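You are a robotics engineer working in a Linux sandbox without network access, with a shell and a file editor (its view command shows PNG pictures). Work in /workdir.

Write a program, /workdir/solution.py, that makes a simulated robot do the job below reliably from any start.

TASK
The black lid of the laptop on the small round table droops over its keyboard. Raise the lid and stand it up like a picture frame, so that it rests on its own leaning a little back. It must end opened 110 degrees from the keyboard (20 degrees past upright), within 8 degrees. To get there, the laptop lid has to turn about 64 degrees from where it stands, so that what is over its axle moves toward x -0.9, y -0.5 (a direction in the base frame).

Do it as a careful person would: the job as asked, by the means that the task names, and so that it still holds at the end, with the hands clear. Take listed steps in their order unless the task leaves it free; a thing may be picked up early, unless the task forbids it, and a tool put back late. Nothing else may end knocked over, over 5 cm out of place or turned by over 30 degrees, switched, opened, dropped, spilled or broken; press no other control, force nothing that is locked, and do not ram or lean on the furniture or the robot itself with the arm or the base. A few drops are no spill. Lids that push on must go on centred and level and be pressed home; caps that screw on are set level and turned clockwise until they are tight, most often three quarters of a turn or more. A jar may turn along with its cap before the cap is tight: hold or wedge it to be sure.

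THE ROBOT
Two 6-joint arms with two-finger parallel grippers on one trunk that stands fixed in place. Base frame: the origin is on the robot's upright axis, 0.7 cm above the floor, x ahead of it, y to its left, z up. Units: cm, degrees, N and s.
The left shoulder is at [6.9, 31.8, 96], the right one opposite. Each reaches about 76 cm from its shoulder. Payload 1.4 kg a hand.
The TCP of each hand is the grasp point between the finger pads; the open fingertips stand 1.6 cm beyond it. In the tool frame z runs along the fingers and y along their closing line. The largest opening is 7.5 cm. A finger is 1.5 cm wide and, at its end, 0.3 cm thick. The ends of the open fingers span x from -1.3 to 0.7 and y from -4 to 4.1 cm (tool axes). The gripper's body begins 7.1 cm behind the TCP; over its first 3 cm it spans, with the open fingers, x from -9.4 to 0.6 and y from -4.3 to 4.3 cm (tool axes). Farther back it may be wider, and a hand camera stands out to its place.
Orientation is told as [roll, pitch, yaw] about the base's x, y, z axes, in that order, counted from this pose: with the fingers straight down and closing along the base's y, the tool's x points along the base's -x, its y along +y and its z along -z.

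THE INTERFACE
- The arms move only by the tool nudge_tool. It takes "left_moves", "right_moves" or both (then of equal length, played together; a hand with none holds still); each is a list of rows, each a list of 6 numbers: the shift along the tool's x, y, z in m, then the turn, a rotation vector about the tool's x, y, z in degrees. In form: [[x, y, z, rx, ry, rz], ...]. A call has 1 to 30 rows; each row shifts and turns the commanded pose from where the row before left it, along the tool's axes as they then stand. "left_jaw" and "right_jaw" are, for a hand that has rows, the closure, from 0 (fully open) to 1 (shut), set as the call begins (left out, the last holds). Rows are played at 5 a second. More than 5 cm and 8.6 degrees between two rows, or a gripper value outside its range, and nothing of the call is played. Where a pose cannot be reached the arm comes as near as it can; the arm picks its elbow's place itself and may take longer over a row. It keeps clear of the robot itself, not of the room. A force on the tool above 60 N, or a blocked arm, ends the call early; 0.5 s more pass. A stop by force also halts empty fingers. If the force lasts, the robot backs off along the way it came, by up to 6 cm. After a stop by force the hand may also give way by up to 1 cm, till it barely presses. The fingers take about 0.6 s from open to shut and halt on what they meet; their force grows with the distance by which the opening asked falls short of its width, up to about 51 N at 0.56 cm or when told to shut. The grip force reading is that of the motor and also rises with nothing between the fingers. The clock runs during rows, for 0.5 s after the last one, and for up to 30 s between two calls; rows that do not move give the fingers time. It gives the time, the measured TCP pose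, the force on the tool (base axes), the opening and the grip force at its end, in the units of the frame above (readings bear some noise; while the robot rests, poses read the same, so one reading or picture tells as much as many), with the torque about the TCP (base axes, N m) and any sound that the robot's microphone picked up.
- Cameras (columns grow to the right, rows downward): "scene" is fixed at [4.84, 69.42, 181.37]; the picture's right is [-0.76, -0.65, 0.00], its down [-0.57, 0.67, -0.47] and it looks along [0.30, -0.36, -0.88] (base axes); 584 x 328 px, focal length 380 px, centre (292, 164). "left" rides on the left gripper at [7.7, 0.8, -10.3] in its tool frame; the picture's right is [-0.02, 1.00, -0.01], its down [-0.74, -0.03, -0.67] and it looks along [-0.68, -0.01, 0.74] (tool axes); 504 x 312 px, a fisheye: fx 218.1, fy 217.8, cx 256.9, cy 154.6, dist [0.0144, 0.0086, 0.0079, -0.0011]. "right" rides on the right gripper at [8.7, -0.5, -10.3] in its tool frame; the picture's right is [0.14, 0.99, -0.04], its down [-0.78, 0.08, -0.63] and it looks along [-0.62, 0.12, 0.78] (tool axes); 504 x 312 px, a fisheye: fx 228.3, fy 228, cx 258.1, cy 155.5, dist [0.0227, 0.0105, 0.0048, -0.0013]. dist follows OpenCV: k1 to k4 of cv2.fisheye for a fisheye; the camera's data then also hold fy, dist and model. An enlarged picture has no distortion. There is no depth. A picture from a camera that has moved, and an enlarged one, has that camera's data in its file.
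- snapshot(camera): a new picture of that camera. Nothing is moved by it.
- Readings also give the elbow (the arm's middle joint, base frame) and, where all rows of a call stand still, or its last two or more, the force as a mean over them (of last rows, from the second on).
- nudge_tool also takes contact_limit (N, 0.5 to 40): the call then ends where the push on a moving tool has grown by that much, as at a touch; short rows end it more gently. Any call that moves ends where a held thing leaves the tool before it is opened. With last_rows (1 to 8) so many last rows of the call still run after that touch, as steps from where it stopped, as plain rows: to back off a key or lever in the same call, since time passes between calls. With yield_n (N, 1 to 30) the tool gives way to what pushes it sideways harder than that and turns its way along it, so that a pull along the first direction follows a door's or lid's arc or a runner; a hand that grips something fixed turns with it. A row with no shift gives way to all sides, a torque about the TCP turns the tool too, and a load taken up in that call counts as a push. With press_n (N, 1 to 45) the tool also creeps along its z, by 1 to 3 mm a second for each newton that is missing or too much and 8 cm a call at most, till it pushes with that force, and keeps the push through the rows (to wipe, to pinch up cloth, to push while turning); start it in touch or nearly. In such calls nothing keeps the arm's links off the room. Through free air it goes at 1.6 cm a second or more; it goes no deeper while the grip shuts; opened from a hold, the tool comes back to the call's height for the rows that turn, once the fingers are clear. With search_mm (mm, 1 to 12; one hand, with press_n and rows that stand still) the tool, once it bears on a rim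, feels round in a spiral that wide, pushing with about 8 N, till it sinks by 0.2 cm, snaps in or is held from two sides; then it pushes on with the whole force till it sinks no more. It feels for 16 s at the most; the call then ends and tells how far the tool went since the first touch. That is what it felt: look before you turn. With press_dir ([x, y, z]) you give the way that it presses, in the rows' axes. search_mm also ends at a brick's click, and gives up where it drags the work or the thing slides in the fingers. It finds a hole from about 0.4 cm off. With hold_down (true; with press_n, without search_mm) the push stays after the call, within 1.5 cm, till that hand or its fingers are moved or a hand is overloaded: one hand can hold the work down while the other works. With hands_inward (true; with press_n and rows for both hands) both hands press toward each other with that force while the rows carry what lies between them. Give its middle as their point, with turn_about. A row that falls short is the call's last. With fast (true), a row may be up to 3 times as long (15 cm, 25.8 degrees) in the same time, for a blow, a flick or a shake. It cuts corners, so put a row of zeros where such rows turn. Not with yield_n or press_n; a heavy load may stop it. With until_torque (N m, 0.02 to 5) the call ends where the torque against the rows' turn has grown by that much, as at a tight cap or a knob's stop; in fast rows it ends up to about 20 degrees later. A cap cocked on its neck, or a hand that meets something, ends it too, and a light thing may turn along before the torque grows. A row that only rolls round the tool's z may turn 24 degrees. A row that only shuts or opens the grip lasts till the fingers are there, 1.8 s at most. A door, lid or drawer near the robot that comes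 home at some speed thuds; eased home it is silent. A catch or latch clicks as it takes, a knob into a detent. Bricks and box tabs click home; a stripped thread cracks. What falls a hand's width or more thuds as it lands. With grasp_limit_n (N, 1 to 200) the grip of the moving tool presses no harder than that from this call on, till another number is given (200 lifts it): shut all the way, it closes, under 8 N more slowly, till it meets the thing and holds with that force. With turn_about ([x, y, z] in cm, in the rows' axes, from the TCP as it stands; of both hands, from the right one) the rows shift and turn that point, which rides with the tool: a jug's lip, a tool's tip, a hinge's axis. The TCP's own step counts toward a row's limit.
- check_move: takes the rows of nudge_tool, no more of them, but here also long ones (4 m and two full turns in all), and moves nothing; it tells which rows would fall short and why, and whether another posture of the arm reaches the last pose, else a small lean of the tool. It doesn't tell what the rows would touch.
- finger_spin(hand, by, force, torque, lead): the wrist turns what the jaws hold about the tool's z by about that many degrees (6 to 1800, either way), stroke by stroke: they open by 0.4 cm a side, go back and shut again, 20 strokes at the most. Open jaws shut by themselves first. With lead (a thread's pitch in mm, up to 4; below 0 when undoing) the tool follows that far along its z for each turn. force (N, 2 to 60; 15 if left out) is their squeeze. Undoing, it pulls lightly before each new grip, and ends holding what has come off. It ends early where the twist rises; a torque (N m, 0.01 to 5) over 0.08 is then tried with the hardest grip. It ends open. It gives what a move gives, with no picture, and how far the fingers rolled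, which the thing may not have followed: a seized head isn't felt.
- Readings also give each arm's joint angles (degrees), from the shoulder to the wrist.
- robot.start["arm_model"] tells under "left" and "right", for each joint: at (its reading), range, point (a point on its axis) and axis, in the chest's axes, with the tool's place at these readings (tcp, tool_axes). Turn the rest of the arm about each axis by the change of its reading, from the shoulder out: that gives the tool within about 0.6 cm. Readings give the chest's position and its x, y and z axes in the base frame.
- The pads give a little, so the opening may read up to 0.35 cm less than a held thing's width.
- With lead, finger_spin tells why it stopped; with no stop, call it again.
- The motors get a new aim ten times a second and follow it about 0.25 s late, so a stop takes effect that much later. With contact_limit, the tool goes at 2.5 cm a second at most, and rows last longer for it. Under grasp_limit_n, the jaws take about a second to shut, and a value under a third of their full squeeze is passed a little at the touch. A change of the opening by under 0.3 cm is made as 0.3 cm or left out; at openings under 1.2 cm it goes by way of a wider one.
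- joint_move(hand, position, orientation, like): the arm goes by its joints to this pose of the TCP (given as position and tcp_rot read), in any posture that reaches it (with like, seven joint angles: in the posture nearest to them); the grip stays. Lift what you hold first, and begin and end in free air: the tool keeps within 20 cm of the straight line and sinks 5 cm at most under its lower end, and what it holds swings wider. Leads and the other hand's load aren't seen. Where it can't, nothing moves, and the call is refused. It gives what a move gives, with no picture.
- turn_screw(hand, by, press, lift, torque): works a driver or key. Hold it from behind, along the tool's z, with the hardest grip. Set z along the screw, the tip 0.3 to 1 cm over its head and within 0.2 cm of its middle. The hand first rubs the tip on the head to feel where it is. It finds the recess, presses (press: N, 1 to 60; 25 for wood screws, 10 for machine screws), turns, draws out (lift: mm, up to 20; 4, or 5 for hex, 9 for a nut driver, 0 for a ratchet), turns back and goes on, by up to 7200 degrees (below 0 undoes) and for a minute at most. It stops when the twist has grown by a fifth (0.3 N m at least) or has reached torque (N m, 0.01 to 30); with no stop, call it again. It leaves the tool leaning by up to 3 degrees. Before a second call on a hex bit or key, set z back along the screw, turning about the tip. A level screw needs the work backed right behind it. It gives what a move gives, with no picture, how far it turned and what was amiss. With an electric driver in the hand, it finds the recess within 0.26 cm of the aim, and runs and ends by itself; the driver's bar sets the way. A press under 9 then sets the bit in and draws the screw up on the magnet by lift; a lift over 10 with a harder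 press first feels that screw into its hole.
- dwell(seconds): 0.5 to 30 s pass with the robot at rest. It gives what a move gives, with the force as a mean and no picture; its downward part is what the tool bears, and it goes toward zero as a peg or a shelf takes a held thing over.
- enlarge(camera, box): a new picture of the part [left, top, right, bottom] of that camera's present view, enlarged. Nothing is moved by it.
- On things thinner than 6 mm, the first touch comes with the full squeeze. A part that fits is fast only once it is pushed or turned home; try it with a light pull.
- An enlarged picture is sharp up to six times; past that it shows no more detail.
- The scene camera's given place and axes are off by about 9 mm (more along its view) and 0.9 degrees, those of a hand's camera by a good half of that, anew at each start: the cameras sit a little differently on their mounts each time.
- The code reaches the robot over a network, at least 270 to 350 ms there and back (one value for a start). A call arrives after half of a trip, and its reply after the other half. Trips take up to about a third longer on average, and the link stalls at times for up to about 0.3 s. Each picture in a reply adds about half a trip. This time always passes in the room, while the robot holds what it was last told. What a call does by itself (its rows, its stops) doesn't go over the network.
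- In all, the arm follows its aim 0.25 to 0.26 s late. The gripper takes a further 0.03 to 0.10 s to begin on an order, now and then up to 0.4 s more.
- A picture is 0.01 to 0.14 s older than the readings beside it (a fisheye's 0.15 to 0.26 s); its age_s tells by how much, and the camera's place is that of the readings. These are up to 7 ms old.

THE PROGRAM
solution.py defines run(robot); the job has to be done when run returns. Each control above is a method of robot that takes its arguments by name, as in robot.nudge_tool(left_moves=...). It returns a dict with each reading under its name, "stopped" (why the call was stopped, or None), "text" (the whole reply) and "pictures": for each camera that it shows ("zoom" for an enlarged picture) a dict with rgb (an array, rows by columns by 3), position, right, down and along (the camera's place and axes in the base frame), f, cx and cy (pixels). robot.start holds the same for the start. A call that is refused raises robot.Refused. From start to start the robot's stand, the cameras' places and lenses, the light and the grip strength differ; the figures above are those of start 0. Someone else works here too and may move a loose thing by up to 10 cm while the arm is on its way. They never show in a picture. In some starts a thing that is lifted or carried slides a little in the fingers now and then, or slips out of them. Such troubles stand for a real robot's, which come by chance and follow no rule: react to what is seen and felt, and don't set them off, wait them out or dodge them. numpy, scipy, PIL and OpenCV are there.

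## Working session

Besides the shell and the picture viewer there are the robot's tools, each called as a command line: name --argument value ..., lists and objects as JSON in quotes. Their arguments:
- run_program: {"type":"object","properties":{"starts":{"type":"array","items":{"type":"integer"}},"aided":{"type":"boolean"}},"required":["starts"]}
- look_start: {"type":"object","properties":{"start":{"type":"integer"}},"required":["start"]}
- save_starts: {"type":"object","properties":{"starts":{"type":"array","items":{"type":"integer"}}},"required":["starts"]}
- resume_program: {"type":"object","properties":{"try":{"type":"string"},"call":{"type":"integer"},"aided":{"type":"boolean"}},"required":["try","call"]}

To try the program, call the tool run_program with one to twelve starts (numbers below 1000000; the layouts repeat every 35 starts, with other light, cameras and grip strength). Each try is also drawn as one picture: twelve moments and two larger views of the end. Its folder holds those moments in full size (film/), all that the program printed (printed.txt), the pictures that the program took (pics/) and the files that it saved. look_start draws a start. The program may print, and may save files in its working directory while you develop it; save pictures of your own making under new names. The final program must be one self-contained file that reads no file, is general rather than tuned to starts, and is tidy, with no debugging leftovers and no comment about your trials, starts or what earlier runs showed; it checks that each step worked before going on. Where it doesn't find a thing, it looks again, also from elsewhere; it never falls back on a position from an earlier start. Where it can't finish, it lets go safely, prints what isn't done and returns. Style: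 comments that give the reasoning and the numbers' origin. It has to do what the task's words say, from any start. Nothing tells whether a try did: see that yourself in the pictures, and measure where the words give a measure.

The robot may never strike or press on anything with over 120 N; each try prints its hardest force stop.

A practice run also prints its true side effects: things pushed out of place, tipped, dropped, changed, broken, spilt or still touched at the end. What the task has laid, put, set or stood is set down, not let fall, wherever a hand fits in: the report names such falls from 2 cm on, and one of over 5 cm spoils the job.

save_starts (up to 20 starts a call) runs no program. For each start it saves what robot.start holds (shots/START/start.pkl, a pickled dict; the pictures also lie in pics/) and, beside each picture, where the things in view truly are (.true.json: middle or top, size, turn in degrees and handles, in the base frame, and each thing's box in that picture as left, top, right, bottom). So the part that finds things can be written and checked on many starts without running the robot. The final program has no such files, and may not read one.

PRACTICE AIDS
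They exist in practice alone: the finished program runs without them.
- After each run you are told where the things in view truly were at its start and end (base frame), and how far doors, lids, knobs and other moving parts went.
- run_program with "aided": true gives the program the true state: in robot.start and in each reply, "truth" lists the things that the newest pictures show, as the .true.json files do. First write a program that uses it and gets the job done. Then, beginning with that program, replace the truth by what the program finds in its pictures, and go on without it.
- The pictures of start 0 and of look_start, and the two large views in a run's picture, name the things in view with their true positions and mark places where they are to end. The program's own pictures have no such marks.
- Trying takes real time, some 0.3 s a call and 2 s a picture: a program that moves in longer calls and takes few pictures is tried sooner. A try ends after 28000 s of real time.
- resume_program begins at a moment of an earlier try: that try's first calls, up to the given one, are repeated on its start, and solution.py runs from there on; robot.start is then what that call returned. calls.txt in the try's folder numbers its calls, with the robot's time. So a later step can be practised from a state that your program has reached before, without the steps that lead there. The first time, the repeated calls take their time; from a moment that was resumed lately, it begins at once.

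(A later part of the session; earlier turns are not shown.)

```bash
cd /workdir && wc -l src/*.py && cat build.py && cat wrap.py && grep -n "skew" src/*.py
```

```text
   98 src/1_head.py
  191 src/2_see.py
  344 src/3_arm.py
  543 src/4_job.py
 1176 total
import glob,sys
src='\n\n'.join(open(f).read() for f in sorted(glob.glob('/workdir/src/*.py')))
open('/workdir/dev.py','w').write(src)
open('/workdir/final.py','w').write(''.join(l for l in src.splitlines(True) if 'LOG(' not in l and not l.startswith('LOG =')))
import sys; sys.path.insert(0,'/workdir')
import pickle, time, numpy as np, dev
from lib import truth, lidframe
BLIND=False
def lap(t):
    O,f,h,th=lidframe(t);return dev.Laptop(O,dev.bearing(f),th)
def run(robot,main=None):
    data=[];lines=[];short=[];forces=[];moves=[];snaps=[];first={};errs=[];shares=[];now={};tilts=[]
    def note(r):
        for k,n in(('cable','usb cable'),('lid','laptop lid'),('plug','usb plug')):
            if truth(r,n): now[k]=truth(r,n);first.setdefault(k,now[k]);now[k+'t']=r['time']
        now['t']=r['time']
        if truth(r,'laptop lid'):
            L=lap(now['lid']);tilts.append(dev.bearing(L.local(now['lid']['handles'][0])[::2])-L.angle);first.setdefault('tilt',tilts[-1])
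    class Spy:
        def __getattr__(s,n): return getattr(robot,n)
        def nudge_tool(s,**kw):
            r=robot.nudge_tool(**kw);note(r);moves[-1]['calls'].append((kw,{k:v for k,v in r.items() if k not in('pictures','truth')}|dict(cable=truth(r,'usb cable'),lid=truth(r,'laptop lid'))));return r
        def snapshot(s,**kw):
            r=robot.snapshot(**kw);snaps.append(r);r.setdefault('time',now.get('t',0));note(r);return r
    def state(L):
        first.setdefault('L',L);H=first['L'];d=H.local(L.world(dev.CENTRE))-dev.CENTRE
        s=f'{L.angle:.0f}({d[0]:.0f} {d[1]:.0f}){L.yaw-H.yaw:.0f}'
        if now.get('cablet')==now.get('t'):
            c=H.local(now['cable']['centre'])-H.local(first['cable']['centre'])
            if np.linalg.norm(c)>.7: s+='c[%.0f %.0f %.0f]'%tuple(c)
        s=s.replace('-0','0')
        if s.split('c')[0]==now.get('s','').split('c')[0]:
            if 'c' in s and s!=now.get('s'): short.append(s[s.index('c'):])
        else:
            t=max(tilts or [first['tilt']])-first['tilt'];tilts.clear();short.append(s+('^%.0f'%t if t>2.5 else '')+'|')
        now['s']=s;return s
    def log(j,tag,**k):
        now['j']=j
        if tag=='sight':
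            fit=k['fit'];T=lap(now['lid']) if now.get('lidt')==now.get('t') else None
            data.append(dict(pics={c:p for r in snaps for c,p in r['pictures'].items()},true=T and T.numbers(),near=j.laptop.numbers(),home=j.home.numbers(),fit=fit.laptop.numbers(),slips=fit.slips,shares=fit.shares,views={c:(v.pivot,v.slip,v.doubt) for c,v in k['views'].items()},things=[r.get('truth') for r in snaps]))
            snaps.clear();L=T or fit.laptop;s=state(L)
            e=np.r_[L.local(fit.laptop.hinge),(fit.laptop.numbers()-L.numbers())[3:]]
            if len(data)>1: errs.append(e)
            shares.append(max(fit.shares[1:]))
            lines.append(f'sight {s} err {e.round(1)} shares {np.round(fit.shares,2)}')
            return
        if tag=='pull':forces.append(k['T'])
        lines.append(tag+' '+' '.join('%s %.0f'%x for x in k.items())+' w%.1f %.1f'%(j.left.width,j.right.width)+f' F {j.left.force.round(0)} {j.right.force.round(0)}')
    dev.LOG=log;old=dev.Rig.move;rng=np.random.default_rng(1)
    def sight(j,arms,anew=False,real=dev.Watcher.sight):
        if anew or not BLIND or now.get('blind') is False: return real(j,arms,anew)
        if 'blind' not in now:
            for c in('right','left','scene'):
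                r=j.robot.snapshot(camera=c);now['blind']=bool(truth(r,'usb cable') and truth(r,'laptop lid'))
                if now['blind']: break
            else: del now['blind'];return real(j,arms,anew)
        L=dev.Laptop.of(lap(now['lid']).numbers()+data[1]['fit']-data[1]['true']+rng.normal(size=5)*[.15,.15,0,.3,.5])
        log(j,'sight',fit=dev.Fit(0,L,[],[1,1,1]),views={});return L
    dev.Watcher.sight=sight
    def move(self,goals,*a,**k):
        moves.append(dict(before={x.side:(x.aim.copy(),x.joints.copy()) for x in(self.left,self.right)},goals={x.side:q for x,q in goals.items()},calls=[],line=len(lines)));return old(self,goals,*a,**k)
    dev.Rig.move=move
    for nm in('wedge','drag','pull','guide','haul'):
        def wrap(j,*a,f=getattr(dev.Hands,nm),nm=nm,**k):
            if nm=='haul' and k.get('held',True): short.append('%+.0f '%a[0]);return f(j,*a,**k)
            short.append((nm[0].upper() if nm!='drag' else ('D' if k.get('held') else a[0].side[0].upper())+'%+.0f'%a[2])+' '*(nm!='pull'));return f(j,*a,**k)
        setattr(dev.Hands,nm,wrap)
    t=time.process_time()
    try:
        (main or dev.run)(Spy())
        import rs;rs.peek(now['j'])
    finally:
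        pickle.dump((({k:v for k,v in robot.start.items() if k!='pictures'}),moves),open('moves.pkl','wb'));pickle.dump(data,open('data.pkl','wb'))
        open('log.txt','w').write('\n'.join(lines)+'\n');H=first.get('L');tail=''
        if 'cable' in first and H: tail=' cable at %.0f'%H.local(first['cable']['centre'])[0]
        if H and now.get('cablet')==now.get('t'): tail+=' end %.1f %.1f %.1f'%tuple(H.local(now['cable']['centre'])-H.local(first['cable']['centre']))
        if H and now.get('plugt')==now.get('t'): tail+=' plug %.1f %.1f'%tuple(H.local(now['plug']['centre'])-H.local(first['plug']['centre']))[:2]+' %.0f'%((now['plug']['yaw']-first['plug']['yaw']+90)%180-90)
        lean=sum('leant' in c[1]['text'] or 'out of reach' in c[1]['text'] for m in moves for c in m['calls'])
        print('T%.0f'%np.median(forces or [0]),''.join(short),'err',' '.join('%.1f'%x for x in np.abs(errs).max(axis=0)),'sh %.2f'%min(shares)+tail,*(['LEAN',lean] if lean else []))
src/3_arm.py:250:def skew_of(arm, rot, laptop):
src/3_arm.py:251:    """The angle between the pads and the lid. A far or low lid can only be taken askew."""
src/3_arm.py:256:def bite(arm, skew, shut=False):
src/3_arm.py:261:    skew, thickness = np.radians(np.clip(skew, 5, MAX_SKEW - 1)), BACK - SCREEN
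src/3_arm.py:262:    depth = min(3.5, OPEN / np.tan(skew) - thickness / np.sin(skew))
src/3_arm.py:263:    opening = depth * np.tan(skew) + thickness / np.cos(skew) if shut else OPEN
src/3_arm.py:268:    """The posture astride the lid's top edge with the skew nearest to least, and that skew.
src/3_arm.py:276:        skew = skew_of(arm, r, laptop)
src/3_arm.py:277:        return np.r_[[10, 2, 10] * (laptop.local(p + r @ bite(arm, skew, shut)) - edge),
src/3_arm.py:278:                     [30, 3] * (laptop.axes[:, 1] @ r[:, 1:]), .05 * (skew - least), .5 * max(0, q[3] - wrist)]
src/3_arm.py:280:    return q, skew_of(arm, arm.pose(q)[1], laptop)
src/3_arm.py:283:def way_astride(arm, q, skew):
src/3_arm.py:286:    From a skew of 55 on, the near finger meets the lid's back. It is aimed only about 0.6 cm into it, so as
src/3_arm.py:291:    depth = np.interp(skew, [53, 61, 68, 76], [.5, -.4, -.2, 1])
src/3_arm.py:300:        self.q, self.skew = hook_pose(arm, laptop, across)
src/3_arm.py:306:        return self.laptop.local(self.arm.place(self.arm.bent(), bite(self.arm, self.skew) * [1, self.arm.width / OPEN, 1]))
src/3_arm.py:315:        A skewed pad would slide off the edge, so the hand also pushes down along the lid, enough to keep
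src/3_arm.py:323:        q, skew = hook_pose(arm, laptop, self.across, self.q, self.shut, wrist, 6 * self.sense)
src/3_arm.py:325:        pad = bite(arm, skew, self.shut)
src/3_arm.py:327:        by_couple = np.interp(skew, [20, 35, 55, 68], [.9 * torque, .55 * torque - .8, .45 * torque - .7, 0])
src/3_arm.py:330:        for cone in np.arange(np.interp(skew, [40, 60], [28, 17]), 36, 3):
src/3_arm.py:332:            inward = 2 + max((force + couple + 3) * np.tan(np.radians(skew + ahead - cone)), least)
src/3_arm.py:335:                inward = min(inward, (force + 3) * np.tan(np.radians(min(80, skew + 10))))
src/3_arm.py:341:        self.q, self.skew, self.torque = q, skew, share * torque
src/3_arm.py:342:        grip = ((force + 2 * couple) * np.cos(np.radians(skew)) + inward * np.sin(np.radians(skew))) / 2
src/3_arm.py:343:        grip = max(8, grip * np.interp(skew, [10, 20], [1.4, 1]))
src/4_job.py:206:        outside, *way = way_astride(arm, hook.q, hook.skew)
src/4_job.py:217:            LOG(self, 'straddled', skew=hook.skew, est=hook.angle, r=hook.radius * 10)
src/4_job.py:295:                hook.q, hook.skew = hook_pose(arm, self.laptop, across, hook.q)
src/4_job.py:297:                goals = {arm: arm.pushing(hook.q, bite(arm, hook.skew), laptop.axes @ [*forces[0], .45 * forces[0, 0] - 4])}
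src/4_job.py:302:                LOG(self, 'drag', d=aimed * 10, s=hook.skew, **{f'F{i}': v for i, v in enumerate(forces.ravel())}, **{f'e{i}': 10 * v for i, v in enumerate(lags.ravel())})
src/4_job.py:339:                hook.shut |= hook.skew < 56 and hook.torque > .5  # a loose lid is simply drawn by the far finger
src/4_job.py:341:                self.tug(hook, wanted * np.interp(hook.skew, [40, 65], [1, .25]), held, strayed)
src/4_job.py:343:                LOG(self, 'pull', s=hook.skew, T=hook.torque * 10, est=hook.angle, r=hook.radius * 10, f=10 * strayed[0], h=10 * strayed[1], z=10 * strayed[2])
src/4_job.py:350:                straining = hook.torque > np.interp(hook.skew, [45, 52, 70], [7, 2.9, 1.8]) or strayed[0] > .6
src/4_job.py:366:            way = [(way_astride(left, *arc[0])[-1], OPEN)] + [(q, OPEN if skew > 40 else 3) for q, skew in arc]
src/4_job.py:425:    def skew(self, arm, across):
src/4_job.py:439:        self.drag(arm, min(way, self.stroke), next((across for across in choices if self.skew(arm, across) < MAX_SKEW), -6))
src/4_job.py:449:            if self.skew(self.left, across) < most:
src/4_job.py:458:        if distance > REACH and drawn < MOST_ROOM and self.skew(self.left, 0) < MAX_SKEW:
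src/4_job.py:460:        skew = self.skew(self.left, PULL_ACROSS)
src/4_job.py:461:        way = max(min(ROOM - drawn, (skew - GOOD_SKEW) / 2.5), min(MOST_ROOM - drawn, distance - STRONG_REACH))
src/4_job.py:463:        may_wedge = not self.wedged and skew > (54 if self.stiff else 48) and laptop.angle < 64
src/4_job.py:467:        elif may_drag and (self.stiff or skew > 72):
src/4_job.py:472:        elif skew > MAX_SKEW + 1:
```

```bash
cd /workdir && cat src/4_job.py
```

```text
# ---------------------------------------------------------------------------------- getting about

TRUNK = np.array([[-12, -36, 0], [12, 36, 102]])
# The other things stand left of the laptop's own place: tall ones beside it, low ones nearer by.
CLUTTER = np.array([[[2, 16, 0], [40, 60, 34]], [[-16, 16, 0], [40, 60, 9]]])
ASIDES = ([0, 0, 0], [-6, -6, 0], [6, -8, -5], [0, 8, 3])  # other viewpoints, for a look that fails
WELL_SEEN = 1.5 * CHANCE


def box_distance(points, box):
    beyond = np.maximum(box[0] - points, points - box[1])
    return np.linalg.norm(np.maximum(beyond, 0), axis=1) + np.minimum(beyond.max(axis=1), 0)


def apart(a, b, point=CENTRE):
    return np.linalg.norm(a.world(point) - b.world(point))


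class Watcher(Rig):
    """Keeps track of the laptop, and takes the hands past it."""

    def __init__(self, robot):
        super().__init__(robot)
        table = find_table(robot.start['pictures'].values())
        # Until it has been seen, a laptop with an upright lid in mid-table stands in for it.
        self.laptop = self.home = Laptop(table + BASE_HEIGHT * UP, bearing(table), 90)
        self.slips = {}
        self.busy = False  # a hand has left its viewpoint since the last look

    def drawn(self):
        """How far the laptop is from its own place, toward the robot."""
        return CENTRE[0] - self.home.local(self.laptop.world(CENTRE))[0]

    def travel(self, arm, goal, opening=0):
        """Go straight if that is clear of everything by 3 cm, else by way of one or two sampled postures."""
        def room(q):
            centres, radii = arm.balls(q, max(opening, arm.width))
            local = self.laptop.local(centres)
            distances = [box_distance(local @ lid_axes(self.laptop.angle).T, LID), box_distance(local, BASE),
                         centres[:, 2] - self.laptop.hinge[2], box_distance(centres, TRUNK),
                         *(box_distance(self.home.local(centres), box) for box in CLUTTER)]
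            return np.r_[(distances - radii).min(axis=1), self.clearance(arm, q, opening) - 2]

        def clear(a, b):
            return all(np.all(room(q) > need) for q in np.linspace(a, b, 2 + int(np.abs(b - a).max() / 4)))

        way_off, arm.way_off = arm.way_off, None
        if way_off is not None and way_off is not arm.aim:  # the hand was stopped while it let go of the lid
            self.move({arm: way_off}, {arm: OPEN}, step=1)
        start = arm.aim
        need = np.minimum(3, np.minimum(room(start), room(goal)) - .3)
        spread = np.random.default_rng(0).normal(size=(600, 6)) * np.linspace(0, 1, 600)[:, None] ** .5
        outward, inward = [start], [goal]
        for q in np.clip((start + goal) / 2 + spread * [30, 40, 50, 50, 40, 40], arm.low, arm.high):
            pairs = []
            if clear(q, start):
                outward.append(q)
                pairs += [(q, b) for b in inward]
            if clear(q, goal):
                inward.append(q)
                pairs += [(a, q) for a in outward]
            way = next((pair for pair in pairs if clear(*pair)), None)
            if way:
                for stop in (*way, goal):
                    if stop is not arm.aim:
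                        self.move({arm: stop}, {arm: opening})
                if np.abs(arm.joints - goal).max() > 15:  # a free arm comes to rest within about 5 degrees
                    arm.aim = arm.joints
                    raise Halted(f'the {arm.side} arm has not got where it was sent')
                return
        raise Halted(f'the {arm.side} hand finds no clear way')

    def sight(self, arms, anew=False):
        """The laptop as the scene camera and these hands now show it, or None if they do not.

        Its height and the cameras' slips are found anew only at first, when both hands are free.
        """
        views = {}
        for name, arm in [('scene', None)] + [(arm.side, arm) for arm in arms]:
            picture = self.robot.snapshot(camera=name)['pictures'][name]
            pivot, doubt = (arm.place(arm.joints), HAND_DOUBT) if arm else (np.array(picture['position']), SCENE_DOUBT)
            known = (np.zeros(7), doubt) if anew else (self.slips[name], doubt / 4)
            views[name] = View(picture, self.laptop.middle(), pivot, *known)
        search = (44, np.arange(36, 90, 6), 3) if anew else (20, np.arange(36, 130, 6), .01)
        fit = locate(list(views.values()), self.laptop, *search)
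        LOG(self, 'sight', views=views, fit=fit)
        if max(fit.shares[1:]) < WELL_SEEN:
            return None
        if anew:
            self.slips = dict(zip(views, fit.slips))
        return fit.laptop

    def observe(self, anew=False):
        """Draw the hands back and look; if that fails, look from elsewhere."""
        arms = [self.right, self.left]
        for aside in ASIDES:
            try:
                for arm in arms:
                    self.travel(arm, view_pose(arm, self.laptop.middle(), aside))
            except Halted:
                continue
            seen = self.sight(arms, anew)
            if seen:
                self.laptop, self.home, self.busy = seen, seen if anew else self.home, False
                return
        raise GivenUp('the laptop cannot be made out')

    def approach(self, arm, goal, opening=0):
        """Travel, and let the other hand see whether someone has moved the laptop meanwhile."""
        before = self.laptop

        def moved(seen):  # the bounds are about three times the scatter of a look
            return not seen or apart(seen, before) > 1.7 or abs(seen.yaw - before.yaw) > 4

        self.travel(arm, goal, opening)
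        if not self.busy and moved(self.sight([self.other(arm)])):
            self.observe()
            if moved(self.laptop):
                self.home = Laptop.of(self.home.numbers() + self.laptop.numbers() - before.numbers())
                raise Halted('the laptop has been moved')
            self.laptop = before
            self.travel(arm, goal, opening)
        self.busy = True


# -------------------------------------------------------------------------------------------- steps

# From the right shoulder to the seat: so far out it can press with 19 N, with 25 N, and with steep fingers.
REACH, STRONG_REACH, STEEP_REACH = 72.5, 66, 65
# From the seat: the right hand comes in from the side, over the laptop's plug and under its lid.
WAY_IN = ([-4, -14, 11], [-2, -10, 4.5], [-.5, -4, 3], [0, 0, 1.7])
# It leaves straight up, out of the cable's loop. A rising hand stays about 1.3 cm below its aim.
WAY_OUT = ([0, 0, 3], [0, -3, 4], [-2, -15, 10])
# Fingers that are to back the base go right down to the table first, so as not to slide over it.
WAY_BEHIND = ([-4.5, -11, 4], [-2.5, -11, 0], [-2.5, -11, -2.5], [-.7, -11, -1.4])
SQUARE = dict(shut=True, wrist=70, least=0)  # a lightly loaded pinch, with the pads flat on the lid
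PULL_ACROSS = -8  # pulling nearly in line with the seat does not twist the laptop


class Holds(Watcher):
    """The ways in which a hand takes hold of the laptop. Each lets go again, also when it is halted."""

    def __init__(self, robot):
        super().__init__(robot)
        self.seat, self.stance, self.elbow_room = SEAT, FLAT, 5.3

    def distance(self):
        return np.linalg.norm(self.laptop.world(SEAT) - self.right.points[1])

    def tip(self, laptop):
        return laptop.local(self.right.place(self.right.bent(), lower_tip(self.right.width)))

    def seated(self, stage=0, lift=0):
        return wedge_pose(self.right, self.laptop, self.stance + stage, self.seat + lift * UP)[0]

    def pressing(self, force):
        return self.right.pushing(self.seated(), lower_tip(0), self.laptop.axes @ force)

    @contextmanager
    def holding_down(self, firmly=False):
        """Set the right fingertip on the palm rest, and feel how high that is.

        For a firm hold the fingers stand steep if they can. Once the laptop has been drawn from under
        the cable, they also bear further out, on a longer lever. An arm at full stretch swings its camera
        toward the lid's side, so it keeps 1 cm further right.
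        """
        right, distance = self.right, self.distance()
        self.stance, reach = (STEEP, STEEP_REACH) if firmly and distance < STEEP_REACH else (FLAT, REACH - 1)
        self.seat = SEAT + [np.clip(reach - distance, 0, 2.5) * (firmly and self.drawn() > 8), -int(distance > 69), 0]
        outside, *way = (right.shifted(self.seated(), self.laptop.axes @ offset) for offset in WAY_IN)
        self.approach(right, outside)
        try:
            for q in way:
                self.move({right: q}, step=1.7)
            self.move({right: self.pressing([0, 0, -12])}, step=1.5, wait=1)
            tip = self.tip(self.laptop)
            LOG(self, 'seated', st=self.stance, f=tip[0] * 10, h=tip[1] * 10, z=tip[2] * 10)
            if np.any(np.abs(tip - self.seat) > [4.5, 3, 3]):
                raise Halted('the fingertip has not found the palm rest')
            self.seat[2] = tip[2]
            yield
            if right.strain(right.aim) > 6:  # lifted under load, the tip would drag the laptop
                self.move({right: self.pressing([0, 0, -2])}, step=2)
        finally:
            for offset in WAY_OUT:
                self.move({right: right.shifted(self.seated(), self.laptop.axes @ offset)}, {right: 0}, step=2)

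    @contextmanager
    def backing(self):
        """Bring the shut left fingers up behind the base; yields their aim for a given push on it."""
        left, laptop = self.left, self.laptop
        outside, *way = (backstop_pose(left, laptop, spot) for spot in WAY_BEHIND)
        self.travel(left, outside)
        try:
            for q in way:
                self.move({left: q}, step=1.5)
            yield lambda push: left.pushing(way[-1], FINGERTIP, laptop.axes @ [push, 0, -4])
        finally:
            for q in (way[0], outside):
                self.move({left: q}, step=2)

    @contextmanager
    def astride(self, arm, across):
        """Put the open fingers over the lid's top edge; yields that hold."""
        hook, other, alone = Hook(arm, self.laptop, across), self.other(arm), not self.busy
        outside, *way = way_astride(arm, hook.q, hook.skew)
        self.approach(arm, outside, OPEN)
        if alone:  # the other hand has looked on, and now makes room
            self.travel(other, view_pose(other, self.laptop.middle(), [0, 12 * arm.mirror, 0]))
        try:
            for q in way:
                self.move({arm: q}, step=1.7)
            rot = arm.pose(hook.q)[1]
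            self.move({arm: arm.pushing(hook.q, [0, 0, 0], 2 * rot[:, 2] + 3.5 * pad_normal(arm, rot))}, step=1.5, wait=1)
            hook.feel()
            hook.first_radius = hook.radius
            LOG(self, 'straddled', skew=hook.skew, est=hook.angle, r=hook.radius * 10)
            yield hook
        finally:
            q = arm.bent()
            rot = arm.pose(q)[1]
            gap, ahead = -pad_normal(arm, rot) * np.interp(arm.width, [4, 7], [0, 2]), rot[:, 2]
            arm.way_off = arm.shifted(q, gap - 8 * ahead + 2 * UP)
            with suppress(Halted):  # unload first, so that the hand does not spring
                self.move({arm: q}, step=1, grasp_limit_n=8)
            self.move({arm: arm.shifted(q, gap - ahead)}, {arm: OPEN}, step=.5, wait=2, grasp_limit_n=FULL_GRIP)
            self.move({arm: arm.way_off}, step=2)
            LOG(self, 'off')


class Hands(Holds):
    """What the hands do to the laptop."""

    def wedge(self):
        """Prise the lid up with the right hand's heel; tells whether the hand got through its stroke.

        The push on the sloping screen would shove the laptop toward the robot, so the left fingers
        back its rear edge.
        """
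        left, right, laptop = self.left, self.right, self.laptop
        # The stroke begins at the stage where the heel is still just clear of the screen.
        stages = list(np.arange(6, np.interp(laptop.angle, [46, 54, 62], [1.6, 2.8, 3.6]), -.2))
        with self.holding_down(), self.backing() as backing:
            self.move({right: self.seated(lift=1)}, step=2)
            self.move({right: self.seated(min(stages[-1] - .1, 3), .7)}, step=2)
            q, heave, trim, waited = self.seated(stages[-1]), 0., np.zeros(3), 0
            while waited < 12:
                q, opening = wedge_pose(right, laptop, stages[-1], self.seat, q)
                tip, top = right.place(q, [lower_tip(opening), heel(opening)])
                angle = bearing(laptop.local(top)[::2])
                normal = laptop.axes @ lid_axes(angle)[2]
                trim[2] = -12 - .7 * heave  # the tip bears down harder than the heel lifts
                lead = right.lead(q, tip, laptop.axes @ trim) + right.lead(q, top, heave * normal)
                share = right.share(q, lead)
                heave *= share
                aim, spare = q + share * lead, right.lead(q, tip, -.5 * heave * UP)  # what is left stops it rearing
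                self.move({right: aim + right.share(aim, spare) * spare, left: backing(max(1, .85 * heave - 3))},
                          {right: opening}, step=1.5, wait=1, grasp_limit_n=FULL_GRIP)
                lag = (top - right.place(right.bent(), heel(opening))) @ normal
                strayed = self.tip(laptop) - self.seat
                self.laptop = laptop.opened(max(angle, laptop.angle))
                LOG(self, 'wedge', s=stages[-1] * 100, heave=heave, sh=share * 100, lag=lag * 10, f=strayed[0] * 10, h=strayed[1] * 10, z=strayed[2] * 10)
                # The arm gives about 1 cm to 3 N, so this gain takes up a lag in one go.
                heave = max(0, heave + np.clip(3 * lag, -4, 3))
                trim = np.clip(trim - .5 * (strayed - [1.3 * lag, 0, 0]), -6, 6)
                waited += 1 if share == 1 else 4
                rearing = strayed[2] > np.interp(heave, [12, 22], [1.2, .6])
                if rearing or heave > 27 or len(stages) == 1 and lag < .5:
                    break
                if lag < .8 and len(stages) > 1:
                    stages.pop()
                    waited = 0
            # Both hands ease off together before the heel sinks, or the left one would shove the laptop.
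            self.move({right: right.pushing(q, lower_tip(opening), -12 * UP), left: backing(0)}, step=2)
            q, opening = wedge_pose(right, laptop, min(stages[-1] - .2, 3.8), self.seat, q)
            self.move({right: right.pushing(q, lower_tip(opening), -4 * UP)}, {right: opening}, step=2)
            for opening in (opening, 0):  # the fingers shut only once they are above the cable
                self.move({right: self.seated(1.5, 3.5)}, {right: opening}, step=2, wait=2)
        return stages[-1] > 5.5

    def drag(self, arm, way, across, held=False):
        """Slide the laptop nearer by its lid's top edge, and a little away from the other things.

        When it is held, the right fingertip rides along and keeps it from rearing up or twisting.
        """
        laptop, turned = self.laptop, np.clip(self.home.yaw - self.laptop.yaw, -way, way)
        with self.astride(arm, across) as hook:
            def touching():
                return laptop.world([hook.pad(), self.tip(laptop)][:1 + held])

            spots, forces = laptop.local(touching()), np.array([[-2., 0], [0, 0]][:1 + held])
            aimed = waited = 0
            while waited < 9:
                self.laptop = Laptop(laptop.world([-aimed, -.15 * aimed, 0]), laptop.yaw + turned * aimed / way, laptop.angle)
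                hook.q, hook.skew = hook_pose(arm, self.laptop, across, hook.q)
                # Bearing down like this keeps the pad on the edge, and is too little to shut a soft hinge.
                goals = {arm: arm.pushing(hook.q, bite(arm, hook.skew), laptop.axes @ [*forces[0], .45 * forces[0, 0] - 4])}
                if held:
                    goals[self.right] = self.pressing([*forces[1], -12])
                self.move(goals, step=1.2)
                lags = (self.laptop.world(spots) - touching()) @ laptop.axes
                LOG(self, 'drag', d=aimed * 10, s=hook.skew, **{f'F{i}': v for i, v in enumerate(forces.ravel())}, **{f'e{i}': 10 * v for i, v in enumerate(lags.ravel())})
                forces = np.clip(forces + np.clip(1.5 * lags[:, :2], -2, 2), [-18 if held else -13, -4], [2, 4])
                following = lags[:, 0].min() > -1
                if np.abs(lags[:, 2]).max() > 2.5 or following and aimed == way:
                    break
                aimed, waited = (min(way, aimed + 1), 0) if following else (aimed, waited + 1)

    def tug(self, hook, ahead, held, strayed=(0, 0)):
        """Put the hook's torque on the lid. The right fingertip, if it holds the base, answers most of the shove."""
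        aim, shove, opening, grip = hook.hauling(hook.sense * ahead)
        goals = {self.left: aim}
        if held:
            # The push keeps within the least friction that the fingertip may have. On a slippery table the
            # laptop drags it along and twists it aside, and it resists that with 8 N a cm.
            press, friction = (34, .26) if self.stance == STEEP else (30, .2)
            push = min(2 + .5 * shove, friction * press) + np.clip(-8 * strayed[0], 0, max(3, .5 * shove))
            side = -.1 * shove - np.clip(8 * strayed[1], 0, .3 * shove)
            goals[self.right] = self.pressing([hook.sense * push, hook.sense * side, -press])
        self.move(goals, {self.left: opening}, step=1.5, wait=1, grasp_limit_n=grip)
        hook.feel()
        self.laptop = hook.laptop.opened(hook.angle)

    def haul(self, across, held=True, sparing=False):
        """Turn the lid to the goal by its top edge; tells whether it got there.

        When sparing, it stops where a hand would be apt to slip, since a better hold is to be had.
        """
        laptop, leeway = self.laptop, 1.4 if sparing else 2.2
        with self.astride(self.left, across) as hook:
            first, highest, seat, strayed = hook.angle, hook.radius, self.tip(laptop), np.zeros(3)
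            # The felt angle runs 1 to 2 degrees ahead of the true one; near the goal the last look tells how far.
            goal = GOAL + (first - laptop.angle if laptop.angle > 90 else 1.5)
            if not held:  # one hand alone cannot tell a rising lid from a sliding laptop, so it stops for a look
                goal = min(goal, first + 20)
            to_go = nearest = abs(goal - first)
            waited = 0
            while True:
                hook.shut |= hook.skew < 56 and hook.torque > .5  # a loose lid is simply drawn by the far finger
                wanted, before = min(4, 1 + .6 * to_go), to_go
                self.tug(hook, wanted * np.interp(hook.skew, [40, 65], [1, .25]), held, strayed)
                to_go, strayed = hook.sense * (goal - hook.angle), hook.sense * held * (self.tip(laptop) - seat)
                LOG(self, 'pull', s=hook.skew, T=hook.torque * 10, est=hook.angle, r=hook.radius * 10, f=10 * strayed[0], h=10 * strayed[1], z=10 * strayed[2])
                nearest, waited = (to_go, 0) if to_go < nearest - 1 else (nearest, waited + 1)
                highest = max(highest, hook.radius)
                # A laptop that slides takes the fingertip along, and its lid's edge comes nearer without rising.
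                dragged = np.hypot(min(0, strayed[0]), strayed[1]) > (5 if hook.angle > 90 else leeway)
                sinking = hook.angle < min(85, first + 20) and hook.radius < highest - leeway
                slipped = strayed[0] > 3 or abs(strayed[2]) > 1.2 or not 17 < hook.radius < LID_LENGTH + 3.5
                straining = hook.torque > np.interp(hook.skew, [45, 52, 70], [7, 2.9, 1.8]) or strayed[0] > .6
                if to_go < 1 or dragged or sinking or slipped or held and self.hindered or sparing and straining or waited > 14:
                    break
                # The arm gives 4 degrees to 1 N m, so this takes up two thirds of what the lid has lagged.
                change = np.clip(.16 * (.8 * wanted - before + to_go), -1, .55)
                hook.torque = np.clip(hook.torque + change, 0, 6.5 if held else 2)
            for share in (.6, .4):  # arms and grip ease off together, or the one that still pushes would run away
                hook.torque *= share
                self.tug(hook, min(0, hook.sense * (goal - hook.angle) - 1), held)
                LOG(self, 'ease', est=hook.angle)
        return to_go < 1

    def pull(self, sparing=False):
        """Set the lid to the goal while the base is held down; tells whether it got there."""
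        def roomy(across):  # the left hand must pass the right arm on its way in, and all along the lid's arc
            arc = [hook_pose(left, self.laptop.opened(angle), across) for angle in np.linspace(self.laptop.angle, GOAL + 4, 5)]
            way = [(way_astride(left, *arc[0])[-1], OPEN)] + [(q, OPEN if skew > 40 else 3) for q, skew in arc]
            return all(self.clearance(left, *posture) > self.elbow_room for posture in way)

        left = self.left
        self.elbow_room, self.hindered = self.elbow_room + 2 * self.hindered, False
        with self.holding_down(firmly=True):
            self.move({self.right: self.pressing([2, 0, -28])}, step=1.5)
            return self.haul(next(filter(roomy, range(PULL_ACROSS, 8)), 8), sparing=sparing)

    def guide(self, end):
        """Pinch the middle of the lid's top edge, and lead the laptop to this place."""
        left, laptop = self.left, self.laptop
        with self.astride(left, 0) as hook:
            q = hook_pose(left, laptop, 0, hook.q, **SQUARE)[0]
            self.move({left: q}, {left: 3}, step=1.5)
            self.move({left: q}, {left: 0}, wait=5, grasp_limit_n=35)
            LOG(self, 'pinched')
            if left.width < EMPTY:
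                raise Halted('the fingers have missed the lid')
            offset, way = left.bent() - q, end.opened(laptop.angle).numbers() - laptop.numbers()
            heading = way[:3] / max(1, np.linalg.norm(way[:3]))
            way[:3] += .7 * heading  # so much is lost in the play of the joints
            # The lead begins as 3 N against the table's friction, and then takes up whatever lag is left.
            lead = left.lead(q, laptop.hinge + 8 * UP, 3 * heading)
            count = 1 + int(np.linalg.norm(way / [2, 2, 2, 5, 5]))
            for share in np.minimum(np.arange(1, count + 8) / count, 1):
                self.laptop = Laptop.of(laptop.numbers() + share * way)
                q = hook_pose(left, self.laptop, 0, q, **SQUARE)[0]
                self.move({left: q + left.share(q, lead) * lead}, step=.8)
                lead = np.clip(lead + .6 * (q + offset - left.bent()), -15, 15)
                LOG(self, 'guide', **{f'l{i}': v for i, v in enumerate(lead)}, lag=10 * np.linalg.norm(left.place(q + offset) - left.place(left.bent())))
                if share == 1 and np.linalg.norm((left.place(q + offset) - left.place(left.bent()))[:2]) < .4:
                    return True
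        return False


# ---------------------------------------------------------------------------------------------- job

# How far the laptop may be drawn in for a better hold, and to get it within reach at all: the table
# behind it is free that far, and its rear corners come to the table's edge at 22 cm.
ROOM, MOST_ROOM = 11.5, 20
# The cable on the palm rest slips off to the right when the laptop is drawn in, and is pushed ahead of it
# on the way back. Stopping this much short, and turned a little left, shares the shift between the two.
BACK_TO = [-3.2, 1, 0], 4
GOOD_SKEW = 32  # from here on a pinch holds the stiffest hinge; each cm nearer gains about 2.5 degrees


class Job(Hands):
    """Chooses each step from what the last look showed and from what the hands have found out."""

    def __init__(self, robot):
        super().__init__(robot)
        self.stiff = False  # the hinge has withstood a hand
        self.loose = False  # the lid rises without the base being held
        self.sticky = False  # the laptop tips rather than slides
        self.wedged = False
        self.drags = self.guides = self.failures = self.closings = 0
        self.stroke = 3.5

    def skew(self, arm, across):
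        return hook_pose(arm, self.laptop, across)[1]

    def gained(self, before):
        """Has the lid risen since, and by more than the laptop has slid?"""
        return self.laptop.angle > before.angle + 3 + 4 * apart(self.laptop, before)

    def fetch(self, arm, way):
        """Draw the laptop nearer with one hand, by short strokes until it has been seen to slide.

        Taking it to one side of its middle steers it, and walks it over a sticky table.
        """
        before, twist = self.laptop, self.home.yaw - self.laptop.yaw
        choices = (np.clip(twist / 3, -2, 2), -3) if not self.sticky else (5, 2) if twist > 4 else ()
        self.drag(arm, min(way, self.stroke), next((across for across in choices if self.skew(arm, across) < MAX_SKEW), -6))
        self.observe()
        self.loose = self.gained(before)
        self.sticky |= apart(self.laptop, before) < .4 * min(way, self.stroke) and self.laptop.angle < before.angle + 5
        self.stroke = 3.5 if self.sticky else 8

    def improve_hold(self, way):
        """Draw the laptop nearer with both hands, or with the right till the left can get behind the lid."""
        self.drags += 1
        for across, most in ((-4, 62), (-2, 68), (0, 72), (2, MAX_SKEW - 1)):
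            if self.skew(self.left, across) < most:
                with self.holding_down():
                    self.drag(self.left, min(way, 8 - across), across, held=True)
                return self.observe()
        self.fetch(self.right, way)

    def raise_lid(self):
        laptop = self.laptop
        distance, drawn = self.distance(), self.drawn()
        if distance > REACH and drawn < MOST_ROOM and self.skew(self.left, 0) < MAX_SKEW:
            return self.fetch(self.left, distance - REACH + 2)
        skew = self.skew(self.left, PULL_ACROSS)
        way = max(min(ROOM - drawn, (skew - GOOD_SKEW) / 2.5), min(MOST_ROOM - drawn, distance - STRONG_REACH))
        may_drag = way > 2.5 and self.drags < 4 + 3 * self.sticky
        may_wedge = not self.wedged and skew > (54 if self.stiff else 48) and laptop.angle < 64
        if may_wedge:
            self.wedged = True
            self.stiff |= not self.wedge()
        elif may_drag and (self.stiff or skew > 72):
            self.improve_hold(way)
            # Nearer by, the right arm is stronger, so the wedge is worth one more go at the end of the way.
            self.wedged = apart(self.laptop, self.home) < ROOM - 2.5
            return
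        elif skew > MAX_SKEW + 1:
            raise GivenUp('the left hand cannot get behind the lid')
        elif self.failures > 3:
            raise GivenUp('the hinge is too stiff for the hold that the hands can get')
        else:
            self.stiff |= not self.pull(sparing=may_drag)
        self.observe()
        self.failures += not (may_wedge or may_drag or self.gained(laptop))

    def step(self):
        """Do the next thing and look at what came of it; tells whether there was anything to do."""
        laptop, home = self.laptop, self.home
        if apart(laptop, home) > MOST_ROOM + 6 or abs(laptop.yaw - home.yaw) > 45:
            raise GivenUp('the laptop has slid too far to go on safely')
        # A look is good to about 1.5 degrees and 0.3 cm. Until it has been set right, less is put up with.
        leeway = TOLERANCE - (1.5 if self.guides or self.failures or self.closings else 3)
        short, over = laptop.angle < GOAL - leeway, laptop.angle > GOAL + leeway
        misplaced = max(apart(laptop, home), apart(laptop, home, PLUG)) > (4.1 if self.guides < 2 else 4.6)
        if short and self.loose:
            self.haul(0, held=False)
            self.observe()
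            self.loose = self.gained(laptop)
        elif short:
            self.raise_lid()
        elif over and self.closings < 2:
            self.closings += 1
            if self.distance() < REACH:
                self.pull()
            else:
                self.haul(0, held=False)
            self.observe()
        elif misplaced and self.guides < 5:
            self.guides += 1
            self.guide(home.shifted(*BACK_TO))
            self.observe()
        elif misplaced or over:
            raise GivenUp('the laptop does not go where it is led')
        else:
            return False
        return True

    def work(self):
        for _ in range(2):  # the first look only aims the second
            self.observe(anew=True)
        unsure = False
        for _ in range(20):
            try:
                if unsure:
                    self.observe()
                unsure = False
                if not self.step():
                    return
            except Halted as why:
                print(f'A step was halted: {why}')
                unsure = True
        raise GivenUp('the steps have run out')

    def withdraw(self):
        for arm in (self.left, self.right):
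            self.travel(arm, view_pose(arm, self.laptop.middle()))


def run(robot):
    job = Job(robot)
    try:
        job.work()
        print(f'Done: the lid stands at {job.laptop.angle:.0f} degrees.')
    except (GivenUp, Halted, robot.Refused) as why:
        print(f'Not done: {why}. The lid was last at {job.laptop.angle:.0f} degrees, '
              f'and the laptop {apart(job.laptop, job.home):.0f} cm from its place.')
        with suppress(Halted, robot.Refused):
            job.withdraw()
```

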